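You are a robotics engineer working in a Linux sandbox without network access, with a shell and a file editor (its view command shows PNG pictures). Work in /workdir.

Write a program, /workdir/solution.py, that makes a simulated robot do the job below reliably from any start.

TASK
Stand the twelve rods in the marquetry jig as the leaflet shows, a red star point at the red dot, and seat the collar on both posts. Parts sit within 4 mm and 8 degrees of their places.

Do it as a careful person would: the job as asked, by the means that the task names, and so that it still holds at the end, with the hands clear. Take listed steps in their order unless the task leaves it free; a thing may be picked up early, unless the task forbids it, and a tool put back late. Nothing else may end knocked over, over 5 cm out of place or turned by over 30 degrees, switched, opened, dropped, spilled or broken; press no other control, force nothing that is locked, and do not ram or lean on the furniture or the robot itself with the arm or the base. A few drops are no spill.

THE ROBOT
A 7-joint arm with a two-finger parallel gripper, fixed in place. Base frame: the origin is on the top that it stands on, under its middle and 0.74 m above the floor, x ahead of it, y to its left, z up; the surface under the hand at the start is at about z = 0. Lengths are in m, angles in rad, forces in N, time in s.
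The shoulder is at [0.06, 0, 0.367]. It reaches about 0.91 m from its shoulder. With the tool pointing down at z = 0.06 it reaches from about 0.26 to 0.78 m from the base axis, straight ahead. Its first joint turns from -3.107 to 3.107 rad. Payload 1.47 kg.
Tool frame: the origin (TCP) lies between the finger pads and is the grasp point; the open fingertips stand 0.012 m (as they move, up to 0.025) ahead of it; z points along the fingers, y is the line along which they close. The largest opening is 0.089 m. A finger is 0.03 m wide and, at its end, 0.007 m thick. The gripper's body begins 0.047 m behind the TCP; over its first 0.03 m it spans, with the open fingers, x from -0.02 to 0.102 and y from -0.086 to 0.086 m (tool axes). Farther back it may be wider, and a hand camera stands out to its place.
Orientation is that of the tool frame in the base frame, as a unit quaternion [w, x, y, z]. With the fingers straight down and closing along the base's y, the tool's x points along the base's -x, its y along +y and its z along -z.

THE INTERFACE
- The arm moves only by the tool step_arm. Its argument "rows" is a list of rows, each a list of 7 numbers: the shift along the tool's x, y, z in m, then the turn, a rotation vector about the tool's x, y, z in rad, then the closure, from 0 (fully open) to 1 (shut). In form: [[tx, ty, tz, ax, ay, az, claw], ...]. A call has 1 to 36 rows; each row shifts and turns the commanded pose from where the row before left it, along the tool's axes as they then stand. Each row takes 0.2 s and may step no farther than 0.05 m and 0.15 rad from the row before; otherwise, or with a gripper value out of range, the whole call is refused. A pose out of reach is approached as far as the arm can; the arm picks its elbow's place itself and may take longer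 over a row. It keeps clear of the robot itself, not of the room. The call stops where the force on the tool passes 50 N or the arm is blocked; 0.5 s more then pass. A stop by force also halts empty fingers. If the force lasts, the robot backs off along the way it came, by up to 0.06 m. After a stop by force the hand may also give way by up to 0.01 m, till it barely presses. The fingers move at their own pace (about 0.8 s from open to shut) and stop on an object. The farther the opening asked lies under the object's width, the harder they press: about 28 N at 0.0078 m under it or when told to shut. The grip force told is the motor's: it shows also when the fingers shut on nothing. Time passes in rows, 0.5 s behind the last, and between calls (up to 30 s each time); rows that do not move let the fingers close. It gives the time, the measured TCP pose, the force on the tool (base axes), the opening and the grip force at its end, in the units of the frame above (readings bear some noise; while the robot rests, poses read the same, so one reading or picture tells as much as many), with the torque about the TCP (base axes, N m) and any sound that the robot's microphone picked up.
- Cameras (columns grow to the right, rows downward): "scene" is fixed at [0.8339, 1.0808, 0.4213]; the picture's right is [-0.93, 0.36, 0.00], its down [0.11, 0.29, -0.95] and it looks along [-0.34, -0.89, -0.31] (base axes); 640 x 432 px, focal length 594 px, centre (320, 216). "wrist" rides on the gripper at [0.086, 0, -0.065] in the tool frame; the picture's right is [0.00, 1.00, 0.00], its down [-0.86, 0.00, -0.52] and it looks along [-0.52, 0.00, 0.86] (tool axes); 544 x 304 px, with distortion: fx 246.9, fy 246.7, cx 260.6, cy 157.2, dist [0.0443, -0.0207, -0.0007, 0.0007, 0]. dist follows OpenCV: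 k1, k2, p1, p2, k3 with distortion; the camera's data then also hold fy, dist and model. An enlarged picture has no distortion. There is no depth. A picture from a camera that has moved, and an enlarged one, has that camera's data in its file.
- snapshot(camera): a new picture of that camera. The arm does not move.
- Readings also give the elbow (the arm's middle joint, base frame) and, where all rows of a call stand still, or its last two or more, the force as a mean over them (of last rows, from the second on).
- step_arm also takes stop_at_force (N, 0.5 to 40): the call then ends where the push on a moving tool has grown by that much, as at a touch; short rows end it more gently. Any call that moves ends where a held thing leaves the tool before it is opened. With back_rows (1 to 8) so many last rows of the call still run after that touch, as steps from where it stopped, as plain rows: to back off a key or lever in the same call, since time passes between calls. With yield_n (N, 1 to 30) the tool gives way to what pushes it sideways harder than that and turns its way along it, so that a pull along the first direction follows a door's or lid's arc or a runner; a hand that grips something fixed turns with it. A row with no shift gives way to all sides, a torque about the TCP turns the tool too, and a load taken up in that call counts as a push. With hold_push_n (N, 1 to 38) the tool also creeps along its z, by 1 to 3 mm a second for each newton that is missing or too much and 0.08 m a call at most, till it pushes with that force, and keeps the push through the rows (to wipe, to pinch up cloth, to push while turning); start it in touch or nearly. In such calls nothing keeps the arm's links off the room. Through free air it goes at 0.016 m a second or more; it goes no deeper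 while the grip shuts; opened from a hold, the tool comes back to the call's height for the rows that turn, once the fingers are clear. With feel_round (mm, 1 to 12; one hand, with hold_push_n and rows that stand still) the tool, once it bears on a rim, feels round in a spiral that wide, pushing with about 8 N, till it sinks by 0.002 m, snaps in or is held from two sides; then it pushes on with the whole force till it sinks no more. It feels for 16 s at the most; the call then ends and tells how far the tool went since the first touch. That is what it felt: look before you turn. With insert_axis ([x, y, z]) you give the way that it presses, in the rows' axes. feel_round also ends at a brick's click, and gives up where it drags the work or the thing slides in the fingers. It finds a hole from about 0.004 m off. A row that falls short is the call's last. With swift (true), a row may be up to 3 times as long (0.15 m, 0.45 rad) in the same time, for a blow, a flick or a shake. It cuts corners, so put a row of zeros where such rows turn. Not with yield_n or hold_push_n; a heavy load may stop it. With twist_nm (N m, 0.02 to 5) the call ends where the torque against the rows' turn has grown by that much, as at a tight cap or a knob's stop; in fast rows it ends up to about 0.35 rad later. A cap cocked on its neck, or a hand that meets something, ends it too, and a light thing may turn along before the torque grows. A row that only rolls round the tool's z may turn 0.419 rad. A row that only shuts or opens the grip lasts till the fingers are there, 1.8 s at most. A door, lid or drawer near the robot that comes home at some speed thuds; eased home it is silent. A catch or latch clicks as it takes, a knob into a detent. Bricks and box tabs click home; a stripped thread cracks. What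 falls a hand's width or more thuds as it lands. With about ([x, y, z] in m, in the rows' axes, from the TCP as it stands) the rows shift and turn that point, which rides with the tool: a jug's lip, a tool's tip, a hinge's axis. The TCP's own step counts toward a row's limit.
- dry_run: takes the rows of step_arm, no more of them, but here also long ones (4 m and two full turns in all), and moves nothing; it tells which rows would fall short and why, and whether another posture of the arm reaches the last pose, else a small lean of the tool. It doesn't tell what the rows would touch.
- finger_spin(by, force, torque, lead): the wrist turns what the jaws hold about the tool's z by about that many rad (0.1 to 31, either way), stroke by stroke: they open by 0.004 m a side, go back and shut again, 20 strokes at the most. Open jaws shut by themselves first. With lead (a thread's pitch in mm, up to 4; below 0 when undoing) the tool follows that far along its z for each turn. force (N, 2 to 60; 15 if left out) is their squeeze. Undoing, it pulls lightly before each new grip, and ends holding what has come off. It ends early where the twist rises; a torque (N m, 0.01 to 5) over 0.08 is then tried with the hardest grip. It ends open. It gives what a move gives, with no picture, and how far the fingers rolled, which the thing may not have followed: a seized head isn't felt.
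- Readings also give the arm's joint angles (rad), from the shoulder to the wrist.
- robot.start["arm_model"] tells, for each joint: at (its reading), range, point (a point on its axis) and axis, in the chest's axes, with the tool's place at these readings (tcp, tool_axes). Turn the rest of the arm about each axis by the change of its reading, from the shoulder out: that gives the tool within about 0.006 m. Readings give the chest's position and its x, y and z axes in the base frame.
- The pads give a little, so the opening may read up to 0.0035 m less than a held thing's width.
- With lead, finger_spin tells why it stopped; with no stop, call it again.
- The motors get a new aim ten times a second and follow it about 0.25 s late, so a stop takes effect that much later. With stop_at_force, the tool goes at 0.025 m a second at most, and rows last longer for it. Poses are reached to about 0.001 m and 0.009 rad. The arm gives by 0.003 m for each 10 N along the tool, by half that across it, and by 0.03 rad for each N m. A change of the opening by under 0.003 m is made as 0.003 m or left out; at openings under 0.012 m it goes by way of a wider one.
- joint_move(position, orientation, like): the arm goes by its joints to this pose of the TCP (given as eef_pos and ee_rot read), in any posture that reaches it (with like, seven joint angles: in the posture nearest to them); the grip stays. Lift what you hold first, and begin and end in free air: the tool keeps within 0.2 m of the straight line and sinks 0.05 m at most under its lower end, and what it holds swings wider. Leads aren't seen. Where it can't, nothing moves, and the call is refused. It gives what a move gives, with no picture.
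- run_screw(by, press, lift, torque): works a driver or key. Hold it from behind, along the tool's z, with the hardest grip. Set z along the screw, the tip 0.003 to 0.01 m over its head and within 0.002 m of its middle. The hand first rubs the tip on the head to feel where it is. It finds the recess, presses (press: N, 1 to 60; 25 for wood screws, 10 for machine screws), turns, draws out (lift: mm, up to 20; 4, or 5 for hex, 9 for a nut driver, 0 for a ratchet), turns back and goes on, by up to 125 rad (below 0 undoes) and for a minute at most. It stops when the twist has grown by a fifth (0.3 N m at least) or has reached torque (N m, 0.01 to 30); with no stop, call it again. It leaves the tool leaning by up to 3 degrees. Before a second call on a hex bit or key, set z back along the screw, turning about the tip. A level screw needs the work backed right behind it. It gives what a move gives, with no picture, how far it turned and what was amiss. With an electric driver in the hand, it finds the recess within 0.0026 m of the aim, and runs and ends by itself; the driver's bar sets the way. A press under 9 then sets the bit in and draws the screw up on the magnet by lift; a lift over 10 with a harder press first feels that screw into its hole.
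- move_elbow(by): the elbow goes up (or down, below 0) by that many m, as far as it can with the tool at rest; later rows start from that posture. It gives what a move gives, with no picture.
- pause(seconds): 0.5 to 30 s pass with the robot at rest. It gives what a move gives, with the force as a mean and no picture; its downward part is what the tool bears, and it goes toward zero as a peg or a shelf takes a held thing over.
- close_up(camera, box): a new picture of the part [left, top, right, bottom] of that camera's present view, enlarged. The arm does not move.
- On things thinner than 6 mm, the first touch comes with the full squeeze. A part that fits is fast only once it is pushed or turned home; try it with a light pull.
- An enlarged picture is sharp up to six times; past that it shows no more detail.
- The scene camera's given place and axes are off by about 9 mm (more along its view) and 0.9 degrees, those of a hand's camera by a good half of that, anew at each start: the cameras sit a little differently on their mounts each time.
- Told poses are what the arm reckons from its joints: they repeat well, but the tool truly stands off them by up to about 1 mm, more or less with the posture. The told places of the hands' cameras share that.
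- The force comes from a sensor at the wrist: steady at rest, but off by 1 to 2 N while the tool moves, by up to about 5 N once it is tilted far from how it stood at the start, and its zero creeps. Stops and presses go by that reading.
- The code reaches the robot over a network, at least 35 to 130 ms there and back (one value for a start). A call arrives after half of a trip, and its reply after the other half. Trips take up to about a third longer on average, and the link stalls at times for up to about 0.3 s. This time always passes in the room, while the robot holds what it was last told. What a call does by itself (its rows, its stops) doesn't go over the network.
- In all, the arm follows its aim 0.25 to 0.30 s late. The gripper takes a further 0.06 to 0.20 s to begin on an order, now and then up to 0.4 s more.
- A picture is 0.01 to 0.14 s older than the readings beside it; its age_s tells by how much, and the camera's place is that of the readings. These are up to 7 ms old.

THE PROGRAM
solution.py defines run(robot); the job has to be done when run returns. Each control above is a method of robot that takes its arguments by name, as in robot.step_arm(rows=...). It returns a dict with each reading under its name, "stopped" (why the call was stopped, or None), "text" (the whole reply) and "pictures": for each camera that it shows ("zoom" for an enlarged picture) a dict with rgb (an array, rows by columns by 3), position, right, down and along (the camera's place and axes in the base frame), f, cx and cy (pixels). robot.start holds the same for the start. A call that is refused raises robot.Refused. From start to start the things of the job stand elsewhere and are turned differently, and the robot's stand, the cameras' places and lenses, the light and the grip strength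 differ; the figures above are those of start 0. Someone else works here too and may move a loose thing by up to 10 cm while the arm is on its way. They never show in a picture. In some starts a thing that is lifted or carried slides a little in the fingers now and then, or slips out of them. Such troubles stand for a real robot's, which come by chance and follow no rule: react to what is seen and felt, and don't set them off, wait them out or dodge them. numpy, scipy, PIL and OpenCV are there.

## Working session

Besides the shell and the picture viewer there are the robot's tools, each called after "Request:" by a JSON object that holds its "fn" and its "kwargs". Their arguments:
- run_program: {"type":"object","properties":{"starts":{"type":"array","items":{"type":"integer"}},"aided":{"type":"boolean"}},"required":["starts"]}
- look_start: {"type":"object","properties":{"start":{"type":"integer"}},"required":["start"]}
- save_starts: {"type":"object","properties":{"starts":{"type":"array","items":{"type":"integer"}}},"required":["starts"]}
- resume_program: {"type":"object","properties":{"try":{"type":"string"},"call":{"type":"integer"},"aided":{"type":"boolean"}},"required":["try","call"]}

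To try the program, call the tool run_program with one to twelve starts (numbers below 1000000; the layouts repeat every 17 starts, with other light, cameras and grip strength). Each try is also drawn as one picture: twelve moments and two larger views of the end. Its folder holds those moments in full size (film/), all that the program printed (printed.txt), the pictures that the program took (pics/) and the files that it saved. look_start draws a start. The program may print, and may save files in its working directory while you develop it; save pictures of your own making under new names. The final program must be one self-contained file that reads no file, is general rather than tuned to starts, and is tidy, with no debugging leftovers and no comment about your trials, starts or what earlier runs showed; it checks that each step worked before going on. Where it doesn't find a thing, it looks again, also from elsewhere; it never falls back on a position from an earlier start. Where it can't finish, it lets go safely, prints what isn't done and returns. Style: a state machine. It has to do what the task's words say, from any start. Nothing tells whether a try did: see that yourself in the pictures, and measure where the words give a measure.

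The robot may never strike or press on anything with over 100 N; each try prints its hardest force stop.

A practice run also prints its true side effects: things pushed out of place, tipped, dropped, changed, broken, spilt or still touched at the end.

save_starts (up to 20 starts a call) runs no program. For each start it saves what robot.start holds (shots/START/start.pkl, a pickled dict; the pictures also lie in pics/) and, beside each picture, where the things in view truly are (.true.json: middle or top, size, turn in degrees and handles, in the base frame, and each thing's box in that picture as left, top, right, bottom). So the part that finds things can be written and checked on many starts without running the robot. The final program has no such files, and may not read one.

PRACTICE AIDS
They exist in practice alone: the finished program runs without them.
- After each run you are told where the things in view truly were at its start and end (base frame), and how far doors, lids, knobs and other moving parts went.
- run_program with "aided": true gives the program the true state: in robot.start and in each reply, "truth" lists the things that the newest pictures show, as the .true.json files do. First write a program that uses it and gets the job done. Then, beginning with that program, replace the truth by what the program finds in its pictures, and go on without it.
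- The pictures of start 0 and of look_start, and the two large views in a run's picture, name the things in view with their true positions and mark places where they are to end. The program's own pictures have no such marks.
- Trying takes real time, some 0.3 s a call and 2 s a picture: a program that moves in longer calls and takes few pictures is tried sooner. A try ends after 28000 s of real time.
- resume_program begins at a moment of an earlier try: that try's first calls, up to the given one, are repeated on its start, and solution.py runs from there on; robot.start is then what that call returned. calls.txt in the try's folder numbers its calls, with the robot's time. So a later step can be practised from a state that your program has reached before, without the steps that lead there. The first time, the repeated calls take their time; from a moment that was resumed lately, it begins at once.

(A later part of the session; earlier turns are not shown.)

```bash
cd /workdir && cat src/10_base.py src/20_shapes.py src/30_arm.py
```

```text
"""Assemble the marquetry block: twelve rhombic rods into the jig, then the collar.

The hand camera is calibrated on the jig, every part is found by fitting its known
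shape to the pictures, and a state machine picks, places and checks one part at a time.
"""
from dataclasses import dataclass
from functools import cached_property
from itertools import product

import cv2
import numpy as np
from scipy.ndimage import map_coordinates
from scipy.spatial import ConvexHull, cKDTree
from scipy.spatial.distance import cdist
from scipy.spatial.transform import Rotation

MM = 1e-3
DEG = np.pi / 180


class Trouble(Exception):
    """A step did not go as planned."""


# ---------------------------------------------------------------- frames

def frame(position=(0, 0, 0), turn=(0, 0, 0)):
    """A 4x4 pose from a position and a rotation vector; stacks of them give a stack of poses."""
    position, turn = np.broadcast_arrays(np.array(position, float), np.array(turn, float))
    pose = np.tile(np.eye(4), (*turn.shape[:-1], 1, 1))
    pose[..., :3, :3] = Rotation.from_rotvec(turn.reshape(-1, 3).copy()).as_matrix().reshape(*turn.shape, 3)
    pose[..., :3, 3] = position
    return pose


def flat(x, y, yaw=0.0, z=0.0):
    return frame((x, y, z), (0, 0, yaw))


def raised(pose, by):
    return frame((0, 0, by)) @ pose


def inverse(pose):
    return np.linalg.inv(pose)


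def nudged(pose, change):
    """The pose shifted and turned about its own origin, both in its parent's axes."""
    result = frame(turn=change[..., 3:]) @ pose
    result[..., :3, 3] = pose[..., :3, 3] + change[..., :3]
    return result


def carry(pose, points):
    """Points of a frame in its parent's axes; a stack of poses gives a stack of point sets."""
    return points @ np.swapaxes(pose[..., :3, :3], -1, -2) + pose[..., None, :3, 3]


def turn_of(pose):
    return Rotation.from_matrix(pose[..., :3, :3]).as_rotvec()


def yaw_of(pose):
    return np.arctan2(pose[1, 0], pose[0, 0])


def tilt_of(pose):
    """The angle between the frame's z and the vertical, whichever way up it is."""
    return np.arccos(min(1.0, abs(pose[2, 2])))


def wrap(angle, period=2 * np.pi):
    return (angle + period / 2) % period - period / 2


def heading(angle):
    return np.array([np.cos(angle), np.sin(angle), 0.0])


def apart(a, b):
    """The level distance between two poses."""
    return np.linalg.norm(a[:2, 3] - b[:2, 3])


def blend(a, b, share):
    """The pose that lies a share of the straight way from a to b."""
    pose = a @ frame(turn=share * turn_of(inverse(a) @ b))
    pose[:3, 3] = a[:3, 3] + share * (b[:3, 3] - a[:3, 3])
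    return pose


def hand_down(position, yaw, pitch=0.0):
    """A tool pose with the fingers down and the camera toward yaw; pitch swings the fingers that way."""
    return frame(position, (0, 0, yaw)) @ frame(turn=(np.pi, 0, 0)) @ frame(turn=(0, pitch, 0))

# ---------------------------------------------------------------- shapes

class Shape:
    """A body made of convex blocks, with points on the edges that show in a picture."""

    def __init__(self, blocks, lines=(), spacing=4 * MM, margin=0.0):
        self.blocks = [np.array(block, float) for block in blocks]
        self.corners = np.vstack(self.blocks)
        self.lines = lines
        self.spacing, self.margin = spacing, margin

    @cached_property
    def planes(self):
        return [np.unique(ConvexHull(block).equations.round(6), axis=0) for block in self.blocks]

    @cached_property
    def edges(self):
        """Points along the lines, and the same points moved a little farther along them."""
        points, ahead = [], []
        for start, end in self.lines:
            length = np.linalg.norm(end - start)
            count = int(np.clip(length / self.spacing, 1, 14))
            points.append(start + np.outer((np.arange(count) + 1) / (count + 1), end - start))
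            ahead.append(points[-1] + 0.1 * MM * (end - start) / length)
        return np.vstack(points), np.vstack(ahead)

    @cached_property
    def skin(self):
        """Points all over the surface."""
        points = [self.corners]
        for block in self.blocks:
            for a, b, c in block[ConvexHull(block).simplices]:
                count = int(np.linalg.norm([b - a, c - b, a - c], axis=1).max() / self.spacing) + 1
                u, v = np.tril_indices(count + 1)
                points.append(a + np.outer(u / count, b - a) + np.outer(v / count, c - b))
        points = np.vstack(points)
        return points[np.unique(np.round(points / self.spacing), axis=0, return_index=True)[1]]

    def hides(self, points, eye, margin):
        """Which points the body, grown by the margin, hides from the eye (all in its own frame)."""
        hidden = np.zeros(len(points), bool)
        for planes in self.planes:
            room = margin - planes[:, 3] - points @ planes[:, :3].T
            rate = (eye - points) @ planes[:, :3].T + 1e-12
            enter = np.where(rate < 0, room / rate, 0).max(1)
            leave = np.where(rate > 0, room / rate, 1).min(1)
            hidden |= enter < leave
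        return hidden


def level(outline, z):
    """An outline given in mm, laid at a height given in mm."""
    return np.c_[outline, np.full(len(outline), z)] * MM


def prism(outline, low, high):
    return np.vstack([level(outline, low), level(outline, high)])


def loop(outline, z):
    points = level(outline, z)
    return list(zip(points, np.roll(points, -1, 0)))


def circle(x, y, radius, count=12):
    angles = np.arange(count) * 2 * np.pi / count
    return np.c_[x + radius * np.cos(angles), y + radius * np.sin(angles)]


def hexagon(apothem):
    return circle(0, 0, apothem / np.cos(30 * DEG), 6)


def oblong(left, right, near, far):
    return np.array([[left, near], [right, near], [right, far], [left, far]], float)


def wall(inner, outer, low, high):
    inside, outside = hexagon(inner), hexagon(outer)
    return [prism(np.array([inside[k - 1], inside[k], outside[k], outside[k - 1]]), low, high) for k in range(6)]


ROD_WIDTH, ROD_LENGTH = 23.66 * MM, 50 * MM
JIG_FLOOR, ROD_TOPS, COLLAR_SEAT = 12 * MM, 62 * MM, 38 * MM
TAB_WIDTH, TAB_PLACE = 24 * MM, 85 * MM
RHOMBUS = np.array([[22.9, -0.45], [22.9, 0.45], [0, 13.65], [-22.9, 0.45], [-22.9, -0.45], [0, -13.65]])
PLATE = oblong(-104.5, 104.5, -74.7, 74.7)
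TABS = [oblong(64, 99.7, -12, 12), oblong(-99.7, -64, -12, 12)]
DOTS = np.array([[0, 57.2, 28.1], [0, 69.45, 12.4]])

ROD = Shape(
    [prism(RHOMBUS, -23.8, 23.8)],
    [line for z in (-23.8, 23.8) for line in loop(RHOMBUS, z) if np.linalg.norm(line[1] - line[0]) > 5 * MM]
    + list(zip(level(RHOMBUS, -23.8), level(RHOMBUS, 23.8))),
    spacing=3 * MM)
JIG = Shape(
    [prism(PLATE, 0, 11), *wall(48.75, 63.7, 12, 26), *wall(50.4, 63.7, 26, 28)]
    + [prism(circle(x, 0, radius), 12, top) for x in (-84, 84) for radius, top in ((8, 38), (4, 55))],
    loop(PLATE, 11) + loop(hexagon(48.75), 12) + loop(hexagon(48.75), 26) + loop(hexagon(63.7), 28)
    + [line for x in (-84, 84) for line in loop(circle(x, 0, 8.25), 38)]
    + [line for x in (-91.8, 91.8) for y in (-62, 62) for line in loop(circle(x, y, 3.2, 8), 12.3)]
    + [line for x, y, z in DOTS for line in loop(circle(x, y, 5.05), z)])
COLLAR = Shape(
    wall(49, 57.9, 3, 13) + wall(52, 57.9, 0, 3) + [prism(tab, 0, 12.5) for tab in TABS],
    loop(hexagon(49), 13) + loop(hexagon(49), 3) + loop(hexagon(57.9), 13) + loop(hexagon(57.9), 0)
    + [line for tab in TABS for z in (0, 12.5) for line in loop(tab, z)])
LEAFLET = Shape(
    [np.array([[x, y, z] for x in (-0.21, 0.21) for y, z in ((-0.096, 0), (0.096, 0), (0.052, 0.265))])],
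    spacing=12 * MM, margin=10 * MM)
STAND = Shape(
    [prism(oblong(-138, 138, -135, 215), 70, 100), prism(circle(0, 0, 128), 0, 70),
     prism(circle(-100, 170, 28), 100, 900), prism(circle(60, 0, 68), 100, 400)],
    spacing=12 * MM, margin=6 * MM)

ROD_TURNS = frame(turn=np.pi * np.array([[0, 0, 0], [0, 0, 1], [1, 0, 0], [0, 1, 0]]))
COLLAR_TURNS = ROD_TURNS[:2]


def tip_ahead(gap):
    """How far the fingertips stand ahead of the TCP."""
    return np.interp(gap / MM, [0, 24, 31, 44, 62, 89], [24.4, 25.2, 25.2, 23.8, 20.8, 12.5]) * MM


def hand_boxes(gap):
    """The hand's half on the tool's +y side, as boxes (x, x, y, y, z, z in mm)."""
    pad, tip = gap / 2 / MM, tip_ahead(gap) / MM
    return np.array([
        [-15, 15, pad, pad + 7, tip - 11, tip],
        [-15, 15, pad, pad + 14, tip - 45, tip - 11],
        [-18, 18, pad, pad + 32, tip - 60, tip - 40],
        [-20, 20, 0, min(pad + 50, 87), -95, tip - 58],
        [-38, 38, 0, 52, -170, -47],
        [0, 108, 0, 48, -90, -47],
        [-57, 0, 0, 35, -127, -80]])


def fingers(gap):
    """The part of the hand that its camera sees."""
    pad, tip = gap / 2 / MM, tip_ahead(gap) / MM
    return Shape([np.vstack([level(oblong(-15, 15, side * pad, side * (pad + thickness)), tip - back)
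                             for thickness, back in ((8, 0), (15, 11), (20, 55))]) for side in (-1, 1)])



# ---------------------------------------------------------------- the arm

FULL_GAP = 0.089
STRETCHED = 0.55


def tool_pose(reading):
    w, x, y, z = reading["ee_rot"]
    return frame(reading["eef_pos"], Rotation.from_quat([x, y, z, w]).as_rotvec())


class Kinematics:
    """Forward and inverse kinematics, for many postures at once."""

    def __init__(self, start):
        model = start["arm_model"]
        axes, origin = np.array(start["chest axes"]).T, np.array(start["chest position"])
        self.zero = np.array(model["at"])
        self.low, self.high = np.array(model["range"]).T
        self.points = np.array(model["point"]) @ axes.T + origin
        self.axes = np.array(model["axis"]) @ axes.T
        self.axes /= np.linalg.norm(self.axes, axis=1, keepdims=True)
        self.tool = np.eye(4)
        self.tool[:3, :3] = Rotation.from_matrix(axes @ np.array(model["tool_axes"]).T).as_matrix()
        self.tool[:3, 3] = axes @ model["tcp"] + origin
        self.shoulder = self.points[0]
        self.cross = np.array([np.cross(np.eye(3), axis) for axis in self.axes])

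    def forward(self, postures):
        """Tool poses, and a point on each joint's axis with that axis."""
        angles = np.atleast_2d(postures) - self.zero
        pose = np.tile(np.eye(4), (len(angles), 1, 1))
        points, axes = [], []
        for point, axis, cross, angle in zip(self.points, self.axes, self.cross, angles.T):
            points.append(pose[:, :3, :3] @ point + pose[:, :3, 3])
            axes.append(pose[:, :3, :3] @ axis)
            step = np.tile(np.eye(4), (len(angles), 1, 1))
            step[:, :3, :3] += (np.sin(angle)[:, None, None] * cross
                                + (1 - np.cos(angle))[:, None, None] * (cross @ cross))
            step[:, :3, 3] = point - step[:, :3, :3] @ point
            pose = pose @ step
        return pose @ self.tool, np.stack(points, 1), np.stack(axes, 1)

    def azimuth(self, position):
        offset = position[..., :2] - self.shoulder[:2]
        return np.arctan2(offset[..., 1], offset[..., 0])

    def radius(self, position):
        return np.linalg.norm(position[..., :2] - self.shoulder[:2], axis=-1)

    def solve(self, poses, seeds=None):
        """Elbow-up postures for the poses, and which of them are within reach."""
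        poses = np.reshape(poses, (-1, 4, 4))
        if seeds is None:
            azimuth = self.azimuth(poses[:, :3, 3] - 0.2 * poses[:, :3, 2])
            q = np.tile([0, 0.3, 0, 2.0, 0, np.pi - 2.3, 0], (len(poses), 1))
            q[:, 0] = azimuth
            q[:, 6] = wrap(azimuth - np.arctan2(poses[:, 1, 1], poses[:, 0, 1]) - np.pi / 2)
        else:
            q = np.broadcast_to(seeds, (len(poses), 7)).copy()
        for step in range(45):
            tool, points, axes = self.forward(q)
            miss = np.c_[poses[:, :3, 3] - tool[:, :3, 3],
                         0.3 * turn_of(poses[:, :3, :3] @ np.swapaxes(tool[:, :3, :3], 1, 2))]
            slope = np.concatenate([np.cross(axes, tool[:, None, :3, 3] - points), 0.3 * axes], 2)
            upright = np.array([0, 0, 1, 0, 0.15, 0, 0]) * (2e-3 if step < 30 else 0)
            normal = slope @ np.swapaxes(slope, 1, 2) + np.diag(upright + (1e-3 if step < 30 else 1e-4))
            change = np.linalg.solve(normal, slope @ miss[..., None] - (upright * q)[..., None])[..., 0]
            q = q + change / np.maximum(1, np.abs(change).max(1, keepdims=True) / 0.4)
            if seeds is None:
                q[:, 6] = wrap(q[:, 6])
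            q[:, 3] = np.maximum(q[:, 3], STRETCHED)
        reached = np.linalg.norm(miss, axis=1) < 0.5 * MM
        return q, reached & np.all((q > self.low + 0.08) & (q < self.high - 0.08), axis=1)


class Arm:
    """The robot's controls, with the commanded pose and the newest readings kept at hand."""

    def __init__(self, robot):
        self.robot = robot
        self.kinematics = Kinematics(robot.start)
        self.reading = robot.start
        self.aim = self.pose
        self.closure = 0.0

    @property
    def pose(self):
        return tool_pose(self.reading)

    @property
    def posture(self):
        return np.array(self.reading["joint angles"])

    @property
    def gap(self):
        return self.reading["finger_gap"]

    def _take(self, reading, aim):
        self.reading = reading
        short = np.linalg.norm(self.pose[:3, 3] - aim[:3, 3]) > 4 * MM
        self.aim = self.pose if reading["stopped"] else aim
        return not (reading["stopped"] or short)

    def slide(self, pose, step=0.02, force=None):
        """Move the tool straight to a pose; tell whether it got there."""
        start = self.aim
        count = int(np.ceil(max(np.linalg.norm(pose[:3, 3] - start[:3, 3]) / step,
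                                np.linalg.norm(turn_of(inverse(start) @ pose)) / 0.1, 1)))
        path = [blend(start, pose, i / count) for i in range(count + 1)]
        guard = {} if force is None else {"stop_at_force": force}
        for first in range(0, count, 36):
            part = path[first:first + 37]
            moves = [inverse(a) @ b for a, b in zip(part, part[1:])]
            rows = [[*move[:3, 3].tolist(), *turn_of(move).tolist(), self.closure] for move in moves]
            if not self._take(self.robot.step_arm(rows=rows, **guard), part[-1]):
                return False
        return True

    def swing(self, pose, posture):
        """Move by the joints to a pose, in the given posture; tell whether it got there."""
        x, y, z, w = Rotation.from_matrix(pose[:3, :3]).as_quat().tolist()
        try:
            reading = self.robot.joint_move(position=pose[:3, 3].tolist(), orientation=[w, x, y, z],
                                            like=posture.tolist())
        except self.robot.Refused:
            return False
        return self._take(reading, pose)

    def set_gap(self, gap):
        self.closure = float(np.clip(1 - gap / FULL_GAP, 0, 1))
        self._take(self.robot.step_arm(rows=[[0, 0, 0, 0, 0, 0, self.closure]]), self.aim)

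    def wait(self, seconds):
        self.reading = self.robot.pause(seconds=seconds)
```

```bash
cd /workdir && cat src/40_views.py src/50_finders.py src/55_rods.py
```

```text
# ---------------------------------------------------------------- pictures

GREEN, GREY, BLACK, BROWN, RED, YELLOW, UNSEEN = range(7)
COLOUR_NAMES = {BROWN: "brown", RED: "red", YELLOW: "yellow"}

# Log red/green, log blue/green and weighted log brightness, each less that of the mat.
SWATCHES = [
    (GREEN, (0.00, 0.00, 0.00)), (GREEN, (-0.05, -0.02, -0.12)),
    (GREY, (0.18, 0.16, 0.05)), (GREY, (0.16, 0.16, -0.05)),
    (BLACK, (0.10, 0.21, -0.16)), (BLACK, (0.03, 0.12, -0.28)),
    (BROWN, (0.40, 0.04, -0.04)), (BROWN, (0.34, -0.08, -0.19)), (BROWN, (0.42, -0.18, -0.22)),
    (RED, (0.85, 0.00, -0.03)), (RED, (0.85, -0.17, -0.19)),
    (YELLOW, (0.30, -0.40, 0.08)), (YELLOW, (0.30, -0.68, -0.05))]
BRIGHTNESS_WEIGHT = 0.15


class Camera:
    """The hand camera, with what is known of its mount and of the light."""

    def __init__(self, arm):
        self.arm = arm
        self.mount = np.eye(4)
        self.mat = None

    def told_pose(self, picture):
        axes = np.array([picture["right"], picture["down"], picture["along"]]).T
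        return frame(picture["position"], Rotation.from_matrix(axes).as_rotvec())

    @cached_property
    def on_tool(self):
        start = self.arm.robot.start
        return inverse(tool_pose(start)) @ self.told_pose(start["pictures"]["wrist"])

    def look(self, points=None):
        """A picture of the whole view, or enlarged to the part that holds the points."""
        lens = self.arm.robot.start["pictures"]["wrist"]
        size = np.array(lens["rgb"].shape[1::-1])
        middle, share = size / 2, 1.0
        if points is not None:
            local = carry(inverse(self.arm.pose @ self.on_tool @ self.mount), points)
            pixels = lens["f"] * local[:, :2] / np.maximum(local[:, 2:], 0.02) + (lens["cx"], lens["cy"])
            low, high = np.clip([pixels.min(0) - 8, pixels.max(0) + 8], 0, size)
            share = np.clip(np.max((high - low) / size), 0.2, 1)
            middle = np.clip((low + high) / 2, share * size / 2, size - share * size / 2)
        box = np.r_[middle - share * size / 2, middle + share * size / 2].round().astype(int)
        picture = self.arm.robot.close_up(camera="wrist", box=box.tolist())["pictures"]["zoom"]
        return View(self, picture, self.arm.pose, self.arm.gap)

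    def learn_light(self, views):
        """Take the colour of the mat from the table under the hand."""
        spots = np.c_[np.mgrid[-0.2:0.2:40j, -0.2:0.2:40j].reshape(2, -1).T + views[0].tool[:2, 3], np.zeros(1600)]
        tints = np.vstack([view.sample(view.tints, spots, np.nan) for view in views])
        self.mat = np.nanmedian(tints[tints[:, 0] < np.nanpercentile(tints[:, 0], 50)], axis=0)
        self.mat = np.median(tints[np.linalg.norm(tints - self.mat, axis=1) < 0.15], axis=0)


class View:
    """One picture of the hand camera."""

    def __init__(self, camera, picture, tool, gap):
        self.camera, self.tool, self.fingers = camera, tool, fingers(gap)
        self.rgb = picture["rgb"].astype(np.float32)
        self.told = camera.told_pose(picture)
        self.focal = picture["f"]
        self.centre = np.array([picture["cx"], picture["cy"]]) - 0.5
        self.size = np.array(self.rgb.shape[1::-1])

    @property
    def pose(self):
        return self.told @ self.camera.mount

    def project(self, points, pose=None):
        local = carry(inverse(self.pose if pose is None else pose), points)
        return self.focal * local[..., :2] / np.maximum(local[..., 2:], 1 * MM) + self.centre

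    def holds(self, pixels, border=0):
        return np.all((pixels >= border) & (pixels <= self.size - 1 - border), axis=-1)

    def sample(self, image, points, outside):
        pixels = self.project(points)
        seen = self.holds(pixels)
        values = np.full(points.shape[:-1] + image.shape[2:], outside, image.dtype)
        columns, rows = pixels[seen].round().astype(int).T
        values[seen] = image[rows, columns]
        return values

    def cover(self, shape, pose, grow=0.0):
        """The pixels that a body covers, widened by a length at the body's distance."""
        mask = np.zeros(self.rgb.shape[:2], np.uint8)
        for block in shape.blocks:
            points = carry(pose, block)
            depth = carry(inverse(self.pose), points)[:, 2]
            if depth.max() > 0.02:
                outline = cv2.convexHull(np.clip(self.project(points), -2e4, 2e4).round().astype(np.int32))
                cv2.fillConvexPoly(mask, outline, 1)
                cv2.polylines(mask, [outline], True, 1, 1 + int(2 * grow * self.focal / np.abs(depth).mean()))
        return mask > 0

    @cached_property
    def tints(self):
        red, green, blue = cv2.GaussianBlur(np.log(self.rgb + 4), (0, 0), 0.8).transpose(2, 0, 1)
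        return np.dstack([red - green, blue - green, BRIGHTNESS_WEIGHT * green])

    @cached_property
    def labels(self):
        distances = [np.square(self.tints - self.camera.mat - swatch).sum(2) for _, swatch in SWATCHES]
        labels = np.array([label for label, _ in SWATCHES], np.uint8)[np.argmin(distances, axis=0)]
        labels[self.cover(self.fingers, self.tool, 2 * MM)] = UNSEEN
        return labels

    def rate(self, worths, rest=0.0):
        """A picture that gives each label its worth."""
        return np.array([worths.get(label, rest) for label in range(UNSEEN)] + [np.nan], np.float32)[self.labels]

    @cached_property
    def smooth(self):
        return cv2.GaussianBlur(np.sqrt(self.rgb), (0, 0), 0.7)


# ---------------------------------------------------------------- finding things

def table_grid(middle, reach, cell, z=0.0):
    steps = np.arange(-round(reach / cell), round(reach / cell) + 1) * cell
    x, y = np.meshgrid(middle[0] + steps, middle[1] + steps)
    return np.dstack([x, y, np.full(x.shape, z)])


def disc(radius):
    return cv2.getStructuringElement(cv2.MORPH_ELLIPSE, (2 * int(radius) + 1,) * 2)


def evidence(views, images, points):
    """The mean of what the pictures hold at the points; 0 where none of them sees a point."""
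    values = np.array([view.sample(image, points, np.nan) for view, image in zip(views, images)])
    return (np.nansum(values, 0) / np.maximum(np.isfinite(values).sum(0), 1)).astype(np.float32)


def patch(outline, z, hole=None):
    """Points that fill a convex outline, less a hole in it (all given in mm)."""
    spots = table_grid((0, 0), np.abs(outline).max(), 2.0)[..., :2].reshape(-1, 2)

    def within(polygon):
        sides = ConvexHull(polygon).equations
        return np.all(spots @ sides[:, :2].T + sides[:, 2] <= 0, axis=1)

    return level(spots[within(outline) & (True if hole is None else ~within(hole))], z)


def search_table(views, marks, middle, reach, cell, yaws):
    """The level pose at which the marks (points, cue, weight) best meet the pictures, and its score."""
    half = int(max(np.linalg.norm(points[:, :2], axis=1).max() for points, _, _ in marks) / cell) + 2
    grid = table_grid(middle, reach + half * cell, cell)
    plans = [evidence(views, [cue(view) for view in views], grid + (0, 0, points[0, 2])) for points, cue, _ in marks]
    best_pose, best_score = None, -np.inf
    for yaw in yaws:
        score = 0
        for plan, (points, _, weight) in zip(plans, marks):
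            kernel = np.zeros((2 * half + 1, 2 * half + 1), np.float32)
            columns, rows = (carry(flat(0, 0, yaw), points)[:, :2] / cell).round().astype(int).T + half
            np.add.at(kernel, (rows, columns), weight / len(points))
            score = score + cv2.matchTemplate(plan, kernel, cv2.TM_CCORR)
        row, column = np.unravel_index(score.argmax(), score.shape)
        if score[row, column] > best_score:
            best_pose, best_score = flat(*grid[row + half, column + half, :2], yaw), score[row, column]
    return best_pose, best_score


def is_mat(view):
    return view.rate({GREEN: 1}, rest=-1)


def is_grey(view):
    return view.rate({GREY: 1, GREEN: -1})


def is_dark(view):
    """How far each pixel is darker than what lies around it."""
    light = view.tints[..., 2] / BRIGHTNESS_WEIGHT
    width = 2 * int(0.02 * view.focal / view.pose[2, 3]) + 1
    around = cv2.morphologyEx(light, cv2.MORPH_CLOSE, np.ones((width, width), np.uint8))
    return np.minimum((around - light) / 0.7, 1) * view.rate({GREEN: 1, BLACK: 1, GREY: 1})


def leaflet_marks():
    marks = [(patch(oblong(-210, 210, -136, -99), 0), is_mat, 0.25)]
    for z in (15, 55, 95):
        y = -96 + z * 148 / 265
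        marks.append((patch(oblong(-210, 210, y - 6, y + 6), z), is_grey, 0.2))
    beside = [patch(oblong(x, x + 50, -94, -62), 30) for x in (-262, 212)]
    return marks + [(np.vstack(beside), is_mat, 0.15)]


JIG_MARKS = [(patch(PLATE, 12), is_grey, 0.5), (patch(PLATE + 20 * np.sign(PLATE), 8, PLATE), is_mat, 0.5)]
COLLAR_MARKS = [
    (np.vstack([patch(hexagon(57.9), 8, hexagon(49))] + [patch(tab, 8) for tab in TABS]), is_dark, 0.8),
    (patch(hexagon(75), 8, hexagon(65)), is_dark, -0.4),
    (patch(hexagon(42), 0), is_mat, 0.2)]
LEAFLET_MARKS = leaflet_marks()


def find_mat(views):
    """The outline of the mat, as the sides of its convex hull."""
    grid = table_grid((0, 0), 1.3, 0.01)
    misses = [view.sample(view.tints, grid, np.nan) - view.camera.mat for view in views]
    seen = np.any(np.linalg.norm(misses, axis=-1) < 0.08, axis=0)
    seen = cv2.morphologyEx(seen.astype(np.uint8), cv2.MORPH_OPEN, np.ones((3, 3), np.uint8))
    _, regions, sizes, _ = cv2.connectedComponentsWithStats(seen)
    return ConvexHull(grid[regions == 1 + sizes[1:, cv2.CC_STAT_AREA].argmax()][:, :2]).equations


def inside(sides, points):
    """How far the points lie inside a convex outline."""
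    return -np.max(points[..., :2] @ sides[:, :2].T + sides[:, 2], axis=-1)


# ---------------------------------------------------------------- measuring by edges

EDGE_CONTRAST = 0.12


def match_edges(view, image, shape, seen_as, reach, screens):
    """For the shape's visible edge points: which they are, the nearest edges in the image, and their normals."""
    points, ahead = shape.edges
    pose = view.pose @ seen_as
    pixels = view.project(carry(pose, points))
    visible = view.holds(pixels, 4) & ~shape.hides(points, inverse(seen_as)[:3, 3], -0.3 * MM)
    for screen, place, margin in [(view.fingers, view.tool, 1.5 * MM)] + [(s.shape, s.pose, 0) for s in screens]:
        local = inverse(place)
        visible &= ~screen.hides(carry(local @ pose, points), (local @ view.pose)[:3, 3], margin)
    chosen = np.flatnonzero(visible)
    along = view.project(carry(pose, ahead[chosen])) - pixels[chosen]
    along /= np.linalg.norm(along, axis=1, keepdims=True) + 1e-12
    across = along[:, ::-1] * (1, -1)
    reach = max(reach * view.focal / seen_as[2, 3], 1.5)
    steps = np.arange(-np.ceil(reach) - 1, np.ceil(reach) + 1.1, 0.5)
    spots = (pixels[chosen, None, None] + steps[:, None, None] * across[:, None, None]
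             + np.arange(-2, 3)[:, None] * along[:, None, None])
    profile = np.stack([map_coordinates(layer, [spots[..., 1], spots[..., 0]], order=1, mode="nearest").mean(2)
                        for layer in np.atleast_3d(image).transpose(2, 0, 1)], -1)
    slope = np.linalg.norm(profile[:, 2:] - profile[:, :-2], axis=2)
    before, here, after, steps = slope[:, :-2], slope[:, 1:-1], slope[:, 2:], steps[2:-2]
    peaks = here * (here >= before) * (here >= after) * (here > EDGE_CONTRAST)
    best = np.arange(len(chosen)), np.argmax(np.sqrt(peaks) * np.exp(-0.5 * (steps / reach) ** 2), axis=1)
    offset = steps[best[1]] + 0.25 * (before - after)[best] / np.minimum((before - 2 * here + after)[best], -1e-6)
    return chosen, pixels[chosen] + np.where(peaks[best] > 0, offset, np.nan)[:, None] * across, across


def fit_edges(views, images, shape, place, numbers, reaches, screens=()):
    """Fit numbers, each about normally distributed, so that the shape's edges meet those in the images.

    place(numbers) gives the shape's pose in each camera's frame. Returns the numbers and the
    share of the visible edge points that an edge in the image bears out.
    """
    def misses(values):
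        parts = []
        for view, seen_as, (chosen, found, across) in zip(views, place(values), matches):
            local = carry(seen_as, shape.edges[0][chosen])
            pixels = view.focal * local[:, :2] / local[:, 2:] + view.centre
            parts.append(((pixels - found) * across).sum(1) * seen_as[2, 3] / view.focal)
        return np.concatenate(parts)

    units = np.eye(len(numbers))
    for reach in np.array(reaches) * MM:
        matches = [match_edges(view, image, shape, seen_as, reach, screens)
                   for view, image, seen_as in zip(views, images, place(numbers))]
        for _ in range(5):
            miss = misses(numbers)
            found = np.isfinite(miss)
            slope = np.array([misses(numbers + 1e-3 * unit) - miss for unit in units]).T[found] / 1e-3
            weighted = slope.T * 0.25 / (max(reach / 4, 0.2 * MM) ** 2 + miss[found] ** 2)
            numbers = numbers - np.linalg.solve(weighted @ slope + units, weighted @ miss[found] + numbers)
    miss = np.nan_to_num(misses(numbers), nan=1)
    return numbers, np.sum(np.abs(miss) < 0.5 * MM) / max(len(miss), 20)


def measure(views, shape, pose, spread, reaches, screens=(), axes=np.eye(4)):
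    """Refine a pose by its edges; spread tells how far it may shift and turn along the given axes."""
    def moved(numbers):
        return axes @ nudged(inverse(axes) @ pose, numbers * spread)

    cameras = inverse(np.array([view.pose for view in views]))
    numbers, support = fit_edges(views, [view.smooth for view in views], shape,
                                 lambda values: cameras @ moved(values), np.zeros(6), reaches, screens)
    return moved(numbers), support


def calibrate(views, jig):
    """Find the jig's pose and the camera's mount from pictures taken all round; tell the support too."""
    def unpack(numbers):
        wobble = numbers[9:].reshape(-1, 6) * np.repeat([0.3 * MM, 0.7e-3], 3)
        return (jig @ flat(*numbers[:3] * (0.02, 0.02, 0.1)), frame(0.01 * numbers[3:6], 0.015 * numbers[6:9]),
                frame(wobble[:, :3], wobble[:, 3:]))

    def place(numbers):
        pose, mount, wobble = unpack(numbers)
        return inverse(cameras @ mount @ wobble) @ pose

    def plate(view):
        grey = cv2.morphologyEx(np.float32(view.labels == GREY), cv2.MORPH_CLOSE, disc(15))
        return cv2.GaussianBlur(grey, (0, 0), 1.0)

    cameras = np.array([view.told for view in views])
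    numbers, _ = fit_edges(views, [plate(view) for view in views], Shape(JIG.blocks, loop(PLATE, 11)), place,
                           np.zeros(9 + 6 * len(views)), (35, 20, 10, 5))
    numbers, support = fit_edges(views, [view.smooth for view in views], JIG, place, numbers, (3, 2, 1.2, 0.8))
    return *unpack(numbers)[:2], support


def face_the_dot(views, jig):
    """The jig's pose, turned so that its y axis points at the red dots."""
    poses = jig @ COLLAR_TURNS
    redness = [evidence(views, [view.tints[..., 0] for view in views], carry(pose, DOTS * MM)).mean() for pose in poses]
    if np.ptp(redness) < 0.2:
        raise Trouble("the red dot is not to be seen")
    return poses[np.argmax(redness)]


# ---------------------------------------------------------------- finding rods

@dataclass(eq=False)
class Part:
    shape: Shape
    colour: int
    pose: np.ndarray


ROD_CORNERS = prism(np.array([[23.3, 0], [0, 13.6], [-23.3, 0], [0, -13.6]]), -24.4, 24.4)
ROD_RIBS = np.array([(a, b) for k in range(4) for a, b in ((k, (k + 1) % 4), (4 + k, 4 + (k + 1) % 4), (k, 4 + k))])
UPRIGHT = frame((0, 0, ROD_LENGTH / 2))
LYING = frame((0, 0, ROD_WIDTH / 2), (0, np.pi / 2, 0)) @ flat(0, 0, 120 * DEG)
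LYING_TURNS = ROD_TURNS
LEVEL = np.array([1, 1, 0, 0, 0, 1])
FAIR_MERIT = 0.35


class Outline:
    """Sums of a picture's values over a rod's outline, as areas at the rod's distance."""

    def __init__(self, view, values):
        self.view = view
        self.running = np.pad(np.cumsum(np.nan_to_num(values), axis=1), ((0, 0), (1, 0)))

    def sums(self, poses, size=1.0, bands=14):
        pixels = self.view.project(carry(poses, ROD_CORNERS * size))
        start, end = pixels[:, None, ROD_RIBS[:, 0]], pixels[:, None, ROD_RIBS[:, 1]]
        top, height = pixels[..., 1].min(1), np.ptp(pixels[..., 1], axis=1)
        rows = top[:, None] + height[:, None] * (np.arange(bands) + 0.5) / bands
        share = (rows[..., None] - start[..., 1]) / (end[..., 1] - start[..., 1] + 1e-9)
        columns, crossed = start[..., 0] + share * (end[..., 0] - start[..., 0]), np.abs(share - 0.5) <= 0.5
        ends = [np.where(crossed, columns, 1e6).min(2), np.where(crossed, columns, -1e6).max(2)]
        left, right = (map_coordinates(self.running, [rows, np.clip(edge + 0.5, 0, self.view.size[0])], order=1)
                       for edge in ends)
        depth = carry(inverse(self.view.pose), poses[:, :3, 3])[:, 2]
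        return (right - left).mean(1) * height * (depth / self.view.focal) ** 2


def climb(score, poses, spread, rounds=14):
    """Improve each of the poses by random steps that get ever smaller; give the best one and its score."""
    random = np.random.default_rng(0)
    for done in np.linspace(0, 1, rounds):
        steps = random.standard_normal((len(poses), max(20, 120 // len(poses)), 6)) * spread * 0.04 ** done
        steps[:, 0] = 0
        trials = nudged(poses[:, None], steps)
        scores = score(trials.reshape(-1, 4, 4)).reshape(len(poses), -1)
        order = np.argsort(-scores.max(1))[:len(poses) if done < 0.25 else max(1, int(0.75 * len(poses)))]
        poses = trials[order, scores.argmax(1)[order]]
    return poses[0], scores.max()


def rod_values(view, colour, others):
    """What each pixel says for a rod of that colour being there, the other things being accounted for."""
    values = view.rate({colour: 1, GREEN: -1}, rest=-0.25)
    for part in others:
        values[view.cover(part.shape, part.pose, 1 * MM + part.shape.margin / 2) & (view.labels != GREEN)] = np.nan
    return values


def outline_score(views, values):
    outlines = [Outline(view, image) for view, image in zip(views, values)]
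    return lambda poses: sum(outline.sums(poses) for outline in outlines)


def rod_merit(views, values, pose):
    """About 1 where a rod stands out in the pictures at that pose, and 0 or less where it does not."""
    merits, green, area = [], 0, 1e-9
    for view, image in zip(views, values):
        own, whole = Outline(view, image > 0), Outline(view, np.isfinite(image))
        (filled,), (seen,) = own.sums(pose[None]), whole.sums(pose[None])
        around = (own.sums(pose[None], 1.5)[0] - filled) / max(whole.sums(pose[None], 1.5)[0] - seen, 1e-9)
        merits.append(filled / max(seen, 8e-4) - around)
        green, area = green + Outline(view, image == -1).sums(pose[None])[0], area + seen
    return max(merits) - 2 * green / area


def share_seen(views, values, pose):
    """The largest share of a rod's outline that any of the pictures shows."""
    shares = [0]
    for view, image in zip(views, values):
        if view.holds(view.project(carry(pose, ROD_CORNERS))).all():
            seen, whole = (Outline(view, mask).sums(pose[None])[0] for mask in (np.isfinite(image), np.ones_like(image)))
            shares.append(seen / whole)
    return max(shares)


def find_rods(views, colour, spots, others):
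    """The rods of one colour that stand or lie at the spots (a grid, NaN where ruled out), the best seen first."""
    found, open_spots = [], np.isfinite(spots[..., 2])
    spots = np.nan_to_num(spots)
    values = [rod_values(view, colour, others) for view in views]
    for _ in range(24):
        plan = sum(evidence(views, values, spots + (0, 0, z)) for z in (6 * MM, 18 * MM)) / 2
        plan = cv2.blur(plan, (3, 3)) * open_spots
        if plan.max() < 0.35:
            break
        seed = spots.reshape(-1, 3)[plan.argmax()]
        open_spots = open_spots & (np.linalg.norm(spots - seed, axis=-1) > 15 * MM)
        near = [k for k, view in enumerate(views) if view.holds(view.project(seed[None]), -40)[0]] or [0]
        near_views, near_values = [views[k] for k in near], [values[k] for k in near]
        score = outline_score(near_views, near_values)
        fits = [climb(score, np.array([flat(*seed[:2], yaw * DEG) @ stance for yaw in range(0, turn, 30)]),
                      LEVEL * (12 * MM, 12 * MM, 0, 0, 0, 20 * DEG)) for stance, turn in ((UPRIGHT, 180), (LYING, 360))]
        pose = fits[int(fits[1][1] > 1.04 * fits[0][1])][0]
        merit = rod_merit(near_views, near_values, pose)
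        if merit > FAIR_MERIT and share_seen(near_views, near_values, pose) > 0.6:
            found.append((merit, Part(ROD, colour, pose)))
            values = [rod_values(view, colour, others + [rod for _, rod in found]) for view in views]
    return [rod for _, rod in sorted(found, key=lambda entry: -entry[0])]
```

```bash
cd /workdir && cat src/60_planner.py src/65_grips.py src/70_bench.py
```

```text
# ---------------------------------------------------------------- planning

ENTRY = 0.10
SWEEP = np.array([0.7, 0.7, 0.5, 0.5, 0.3, 0.3, 0.12])


def way_out(pose, height):
    """The pose drawn up by a height, along a line that lies in the plane of the pads."""
    across = pose[..., :3, 1]
    up = np.array([0, 0, 1.0]) - across * across[..., 2:]
    return frame(up / np.maximum(up[..., 2:], 0.5) * np.asarray(height)[..., None]) @ pose


def box_distance(points, box):
    return np.sqrt(sum(np.maximum(np.maximum(box[2 * k] - points[..., k], points[..., k] - box[2 * k + 1]), 0) ** 2
                       for k in range(3)))


class Surroundings:
    """What the hand and the arm have to keep clear of: points, each with a margin."""

    def __init__(self, kinematics, parts):
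        self.kinematics = kinematics
        self.points = np.vstack([carry(part.pose, part.shape.skin) for part in parts])
        self.margins = np.concatenate([np.full(len(part.shape.skin), part.shape.margin) for part in parts])
        self.tall = self.points[:, 2] > 0.09

    def hand_room(self, pose, boxes):
        """The hand's least distance from any thing, up to 5 cm."""
        local = (self.points - pose[:3, 3]) @ pose[:3, :3]
        local[:, 1] = np.abs(local[:, 1])
        near = np.all((local > boxes[:, 0::2].min(0) - 0.06) & (local < boxes[:, 1::2].max(0) + 0.06), axis=1)
        local, margins = local[near], self.margins[near]
        return min(np.min(box_distance(local, box) - margins, initial=0.05) for box in boxes)

    def arm_room(self, posture):
        """The least distance of the forearm and the wrist from any thing."""
        tool, joints, _ = self.kinematics.forward(posture)
        elbow, wrist, flange = joints[0, 3], joints[0, 5], carry(tool[0], np.array([[0, 0, -0.16]]))[0]
        middles = np.vstack([np.linspace(elbow, wrist, 6), np.linspace(wrist, joints[0, 6], 3),
                             np.linspace(joints[0, 6], flange, 3)])
        radii = np.r_[np.linspace(0.09, 0.065, 6), [0.06] * 3, [0.05] * 3]
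        return min(np.min(cdist(middles, self.points[self.tall]) - radii[:, None] - self.margins[self.tall]),
                   np.min(middles[:, 2] - radii))

    def room(self, posture, boxes):
        pose = self.kinematics.forward(posture)[0][0]
        return min(self.hand_room(pose, boxes), floor_room(pose, boxes), self.arm_room(posture))

    def efforts(self, poses, gap, least):
        """How awkward it is to work at each tool pose: infinite where the hand cannot get in with that least room."""
        boxes, efforts = boxes_of(gap), np.full(len(poses), np.inf)
        postures, workable = self.kinematics.solve(poses)
        entries, enterable = self.kinematics.solve(way_out(poses, ENTRY), postures)
        for k in np.flatnonzero(workable & enterable & (floor_room(poses, boxes) > 1 * MM)):
            room = min(self.hand_room(poses[k], boxes), floor_room(poses[k], boxes[2:]))
            if room > least and min(self.arm_room(postures[k]), self.arm_room(entries[k])) > 5 * MM:
                room = min(room, *(self.hand_room(way_out(poses[k], up), boxes) for up in (0.015, 0.035, 0.06, ENTRY)))
                if room > least:
                    efforts[k] = lean_effort(poses[k]) + 2 * max(0, 1 - (room - least) / 0.012) ** 2
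        return efforts


def lean_effort(poses):
    return np.where(poses[..., 2, 2] < -0.2, 2 * (1 + poses[..., 2, 2]), np.inf)


def floor_room(poses, boxes):
    """The height of the hand's lowest corner."""
    up = poses[..., 2, None, :3]
    lowest = (np.minimum(up[..., 0] * boxes[:, 0], up[..., 0] * boxes[:, 1]) - np.abs(up[..., 1]) * boxes[:, 3]
              + np.minimum(up[..., 2] * boxes[:, 4], up[..., 2] * boxes[:, 5]))
    return poses[..., 2, 3] + lowest.min(-1)


def boxes_of(gap, load=None):
    """The hand's boxes in m, with one more around the points of a load."""
    boxes = hand_boxes(gap) * MM
    if load is None:
        return boxes
    low, high = load.min(0), load.max(0)
    return np.vstack([boxes, [low[0], high[0], 0, max(high[1], -low[1]), low[2], high[2]]])


class Pilot:
    """Takes the hand from place to place on checked ways."""

    def __init__(self, arm):
        self.arm, self.kinematics = arm, arm.kinematics

    def high_posture(self, azimuth, roll, height):
        spot = self.kinematics.shoulder * (1, 1, 0) + 0.42 * heading(azimuth) + (0, 0, height)
        posture = self.kinematics.solve(hand_down(spot, azimuth))[0][0]
        return np.r_[posture[:6], roll]

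    def routes(self, start, goal):
        yield [goal]
        middle = (start + goal) / 2
        for height in (0.22, 0.30, 0.42):
            first, centre, last = (self.high_posture(q[0], q[6], height) for q in (start, middle, goal))
            yield from ([centre, goal], [first, goal], [last, goal], [first, last, goal])

    def travel(self, pose, surroundings, load=None):
        (posture,), (reachable,) = self.kinematics.solve(pose)
        if not reachable:
            raise Trouble("a pose is out of reach")
        boxes, start = boxes_of(self.arm.gap, load), self.arm.posture
        wanted = 0.7 * min(0.025, surroundings.room(start, boxes), surroundings.room(posture, boxes))
        for route in self.routes(start, posture):
            legs = [np.linspace(a, b, 2 + int(np.max(np.abs(b - a) * SWEEP) / 0.02))
                    for a, b in zip([start] + route, route)]
            if all(surroundings.room(q, boxes) >= wanted for leg in legs for q in leg[1:-1]):
                break
        else:
            raise Trouble("there is no free way for the arm")
        stops = []
        for leg in legs:
            length = np.linalg.norm(np.diff(self.kinematics.forward(leg)[0][:, :3, 3], axis=0), axis=1).sum()
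            stops += list(np.linspace(leg[0], leg[-1], 2 + int(length / 0.3))[1:])
        for stop, place in zip(stops, [*self.kinematics.forward(np.array(stops))[0][:-1], pose]):
            if not self.arm.swing(place, stop):
                raise Trouble("the arm did not get through")


# ---------------------------------------------------------------- grips

GRIP_DEPTH = 12 * MM
RELEASE_PLAY = 5 * MM


@dataclass
class Grip:
    """Ways to hold a part across one width: tool poses in the part's frame, each with a cost."""
    width: float
    opening: float
    grasps: np.ndarray
    costs: np.ndarray


def grasp(across, along, tip, width):
    """The tool pose that closes along `across` and points along `along`, its fingertips at `tip`."""
    pose = frame(tip - tip_ahead(width) * along)
    pose[:3, :3] = np.column_stack([np.cross(across, along), across, along])
    return pose


def make_grip(width, play, rated_grasps):
    grasps, costs = zip(*rated_grasps)
    return Grip(width, width + play, np.array(grasps), np.array(costs))


def top_grip(play):
    """Two faces near either end of a rod, the fingers along it."""
    up = np.array([0, 0, 1.0])
    return make_grip(ROD_WIDTH, play, [
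        (turn @ grasp(across, -up, (ROD_LENGTH / 2 - GRIP_DEPTH) * up + shift * np.cross(across, up), ROD_WIDTH),
         abs(shift) * 30) for turn in ROD_TURNS for across in (heading(60 * DEG), heading(120 * DEG))
        for shift in (-3 * MM, 0, 3 * MM)])


def side_grip(width, play, angles, cost):
    """Two opposite faces or edges of a rod, the fingers at any slant to it."""
    axis, rated = np.array([0, 0, 1.0]), []
    core = np.mgrid[-6:6:7j, -24:24:25j].reshape(2, -1).T * MM
    for angle, slant, height, bite in product(angles, range(0, 360, 15), (-12, 0, 12), (-13, -9, -5, 0, 8)):
        across = heading(angle * DEG)
        sideways = np.cross(across, axis)
        along = np.sin(slant * DEG) * sideways - np.cos(slant * DEG) * axis
        pose = grasp(across, along, height * MM * axis + bite * MM * along, width)
        x, _, z = carry(inverse(pose), core @ [sideways, axis]).T
        under_pad = np.mean((np.abs(x) < 15 * MM) & (z < tip_ahead(width)) & (z > 0))
        if under_pad > 0.06 and z.min() > -25 * MM:
            rated.append((pose, cost + max(0, 1 - under_pad / 0.4)))
    return make_grip(width, play, rated)


def end_grip():
    """The two end faces of a rod."""
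    return make_grip(ROD_LENGTH, 14 * MM, [
        (grasp(np.array([0, 0, side]), heading(angle * DEG), bite * MM * heading(angle * DEG), ROD_LENGTH), -bite / 30)
        for side, angle, bite in product((-1.0, 1.0), range(0, 360, 15), (-2, 3, 8))])


def tab_grip():
    """The sides of either of the collar's tabs."""
    rated = []
    for turn, side, slant in product(COLLAR_TURNS, (-1.0, 1.0), np.array([-30, -15, 0, 15, 30]) * DEG):
        along = np.array([np.sin(slant), 0, -np.cos(slant)])
        tip = np.array([TAB_PLACE, 0, 2 * MM + 15 * MM * abs(np.sin(slant))])
        rated.append((turn @ grasp(np.array([0, side, 0]), along, tip, TAB_WIDTH), abs(slant) + 0.3 * (side < 0)))
    return make_grip(TAB_WIDTH, 14 * MM, rated)


TOP_GRIPS = [top_grip(16 * MM), top_grip(8 * MM)]
SIDE_GRIPS = [side_grip(ROD_WIDTH, 16 * MM, (60, 120, 240, 300), 0), side_grip(45.8 * MM, 16 * MM, (0, 180), 0.7),
              side_grip(27.3 * MM, 14 * MM, (90, 270), 1.2), side_grip(ROD_WIDTH, 7 * MM, (60, 120, 240, 300), 0.8)]
END_GRIP, TAB_GRIP = end_grip(), tab_grip()


@dataclass
class Move:
    """A part taken with a grasp and brought to a goal: a slot of the jig, or (no slot) a place on the mat.

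    Where the fingers have no room beside the goal, the part is let go `lift` above it.
    """
    part: Part
    grip: Grip
    slot: int
    grasp: np.ndarray
    goal: np.ndarray
    lift: float
    effort: float

    @property
    def pick(self):
        return self.part.pose @ self.grasp

    @property
    def release(self):
        return raised(self.goal @ self.grasp, self.lift)


def best_delivery(surroundings, part, grip, slot, grasps, costs, goals):
    """The least awkward move with any of the grasps to any of the goals, or None."""
    gap, options = grip.width + RELEASE_PLAY, []
    for (chosen, cost), goal in product(zip(grasps, costs), goals):
        if np.isfinite(lean_effort(goal @ chosen)):
            options.append(Move(part, grip, slot, chosen, goal, 0.0, cost))
            lift = ROD_TOPS + 1.5 * MM - floor_room(goal @ chosen, boxes_of(gap))
            if slot is not None and part.shape is ROD and 0 < lift < 0.022:
                options.append(Move(part, grip, slot, chosen, goal, lift, cost + 2.5))
    if options:
        efforts = surroundings.efforts(np.array([move.release for move in options]), gap,
                                       4 * MM if slot is None else 0.7 * MM)
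        for move, effort in zip(options, efforts):
            move.effort += effort
    return easiest(options)


def easiest(moves):
    return min((move for move in moves if move and np.isfinite(move.effort)), key=lambda move: move.effort, default=None)


def best_move(surroundings, part, grip, slot, goals):
    """The least awkward way to take a part with that grip and bring it to one of the goals, or None."""
    picks = part.pose @ grip.grasps
    at_goal = lean_effort(goals[:, None] @ grip.grasps).min(0)
    guesses = grip.costs + lean_effort(picks) + at_goal
    guesses[floor_room(picks, boxes_of(grip.opening)) < 1 * MM] = np.inf
    order = np.argsort(guesses)[:np.isfinite(guesses).sum()]
    for first in range(0, len(order), 48):
        batch = order[first:first + 48]
        costs = grip.costs[batch] + surroundings.efforts(picks[batch], grip.opening, 2 * MM)
        kept = np.argsort(costs + at_goal[batch])[:min(np.isfinite(costs).sum(), 4 if slot is None else 12)]
        move = best_delivery(surroundings, part, grip, slot, grip.grasps[batch[kept]], costs[kept], goals)
        if move:
            return move
    return None


# ---------------------------------------------------------------- the bench

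LATTICE = 28 * MM


def rod_slot(colour, degrees):
    """Brown rods lie across the hexagon's corners; red and yellow ones are the star's points."""
    radius, turn = (1.5 * LATTICE, 90) if colour == BROWN else (LATTICE * np.sqrt(3) / 2, 0)
    return colour, flat(*radius * heading(degrees * DEG)[:2], (degrees + turn) * DEG, JIG_FLOOR + ROD_LENGTH / 2)


# The leaflet's steps in their order. The jig's x runs through the posts and its y toward the red dot.
SLOTS = ([rod_slot(BROWN, degrees) for degrees in (300, 240, 180, 0, 60, 120)]
         + [rod_slot(RED, degrees) for degrees in (90, 210, 330)]
         + [rod_slot(YELLOW, degrees) for degrees in (30, 150, 270)]
         + [(BLACK, frame((0, 0, COLLAR_SEAT)))])


class Bench:
    """What is known of the table and the things on it."""

    def __init__(self, kinematics, mat, jig, leaflet):
        self.kinematics, self.mat = kinematics, mat
        self.jig, self.leaflet = Part(JIG, GREY, jig), Part(LEAFLET, GREY, leaflet)
        self.stand = Part(STAND, BLACK, np.eye(4))
        self.loose, self.seated = [], {}
        self.spots = None

    def things(self, without=None):
        parts = [self.jig, self.leaflet, self.stand, *self.loose, *self.seated.values()]
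        return [part for part in parts if part is not without]

    def screens(self, without=None):
        return [part for part in self.things(without) if part is not self.jig]

    def surroundings(self, without=None):
        return Surroundings(self.kinematics, self.things(without))

    def slot_pose(self, slot):
        return self.jig.pose @ SLOTS[slot][1]

    def next_slot(self):
        return next((slot for slot in range(len(SLOTS)) if slot not in self.seated), None)

    def missing(self, colour):
        known = sum(part.colour == colour for part in [*self.loose, *self.seated.values()])
        return sum(wanted == colour for wanted, _ in SLOTS) - known

    def map_spots(self, views):
        """Mark where rods may be: on the mat, and away from anything too big to be a rod."""
        cell = 4 * MM
        self.spots = table_grid(self.jig.pose[:2, 3], 0.64, cell)
        wooden = [view.rate({BROWN: 1, RED: 1, YELLOW: 1, GREEN: -1}) for view in views]
        wooden = np.uint8(evidence(views, wooden, self.spots + (0, 0, 0.015)) > 0.3)
        wooden = cv2.morphologyEx(wooden * (inside(self.mat, self.spots) > 0), cv2.MORPH_OPEN, disc(0.03 / cell))
        self.spots[(cv2.dilate(wooden, disc(0.06 / cell)) > 0) | (inside(self.mat, self.spots) < 0.015)] = np.nan

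    def free_places(self, part, count):
        """Roomy, easily reached places on the mat, those near the part first."""
        spots = self.spots[::5, ::5].reshape(-1, 3)
        spots = spots[inside(self.mat, spots) > 0.08]
        room = cKDTree(self.surroundings(part).points[:, :2]).query(spots[:, :2])[0]
        costs = (np.linalg.norm(spots - part.pose[:3, 3], axis=1) + 8 * np.maximum(0, 0.1 - room)
                 + 10 * np.maximum(0, np.abs(self.kinematics.radius(spots) - 0.47) - 0.1))
        places = []
        for spot in spots[np.argsort(costs)]:
            if all(np.linalg.norm(spot - place) > 0.08 for place in places):
                places.append(spot)
            if len(places) == count:
                break
        return places

    def anchor(self, view, held=()):
        """Set a picture's pose right by the jig in it; give the correction that told poses need there."""
        spread = np.array([1.5 * MM, 1.5 * MM, 0.4 * MM, 0.002, 0.002, 0.006])
        seen, support = measure([view], JIG, self.jig.pose, spread, (3, 2, 1, 0.7), [*self.screens(), *held])
        correction = self.jig.pose @ inverse(seen) if support > 0.5 else np.eye(4)
        view.told, view.tool = correction @ view.told, correction @ view.tool
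        return correction

    def review(self, views):
        """Bring the loose parts up to date with new pictures."""
        for part in [part for part in self.loose if part.shape is ROD]:
            values = [rod_values(view, part.colour, self.screens(part)) for view in views]
            if share_seen(views, values, part.pose) > 0.7:
                part.pose, _ = climb(outline_score(views, values), part.pose[None],
                                     LEVEL * (3 * MM, 3 * MM, 0, 0, 0, 10 * DEG), rounds=8)
                if rod_merit(views, values, part.pose) < FAIR_MERIT:
                    self.loose.remove(part)
        for colour in (YELLOW, RED, BROWN):
            if self.missing(colour) > 0:
                self.loose += find_rods(views, colour, self.spots, self.screens())[:self.missing(colour)]

    def find_collar(self, views, middle, reach):
        self.loose = [part for part in self.loose if part.shape is not COLLAR]
        pose, score = search_table(views, COLLAR_MARKS, middle, reach, 4 * MM, np.arange(0, 180, 5) * DEG)
        if score > 0.5:
            pose, _ = search_table(views, COLLAR_MARKS, pose[:2, 3], 0.008, 1 * MM, yaw_of(pose) + np.arange(-5, 6) * DEG)
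            self.loose.append(Part(COLLAR, BLACK, pose))
```

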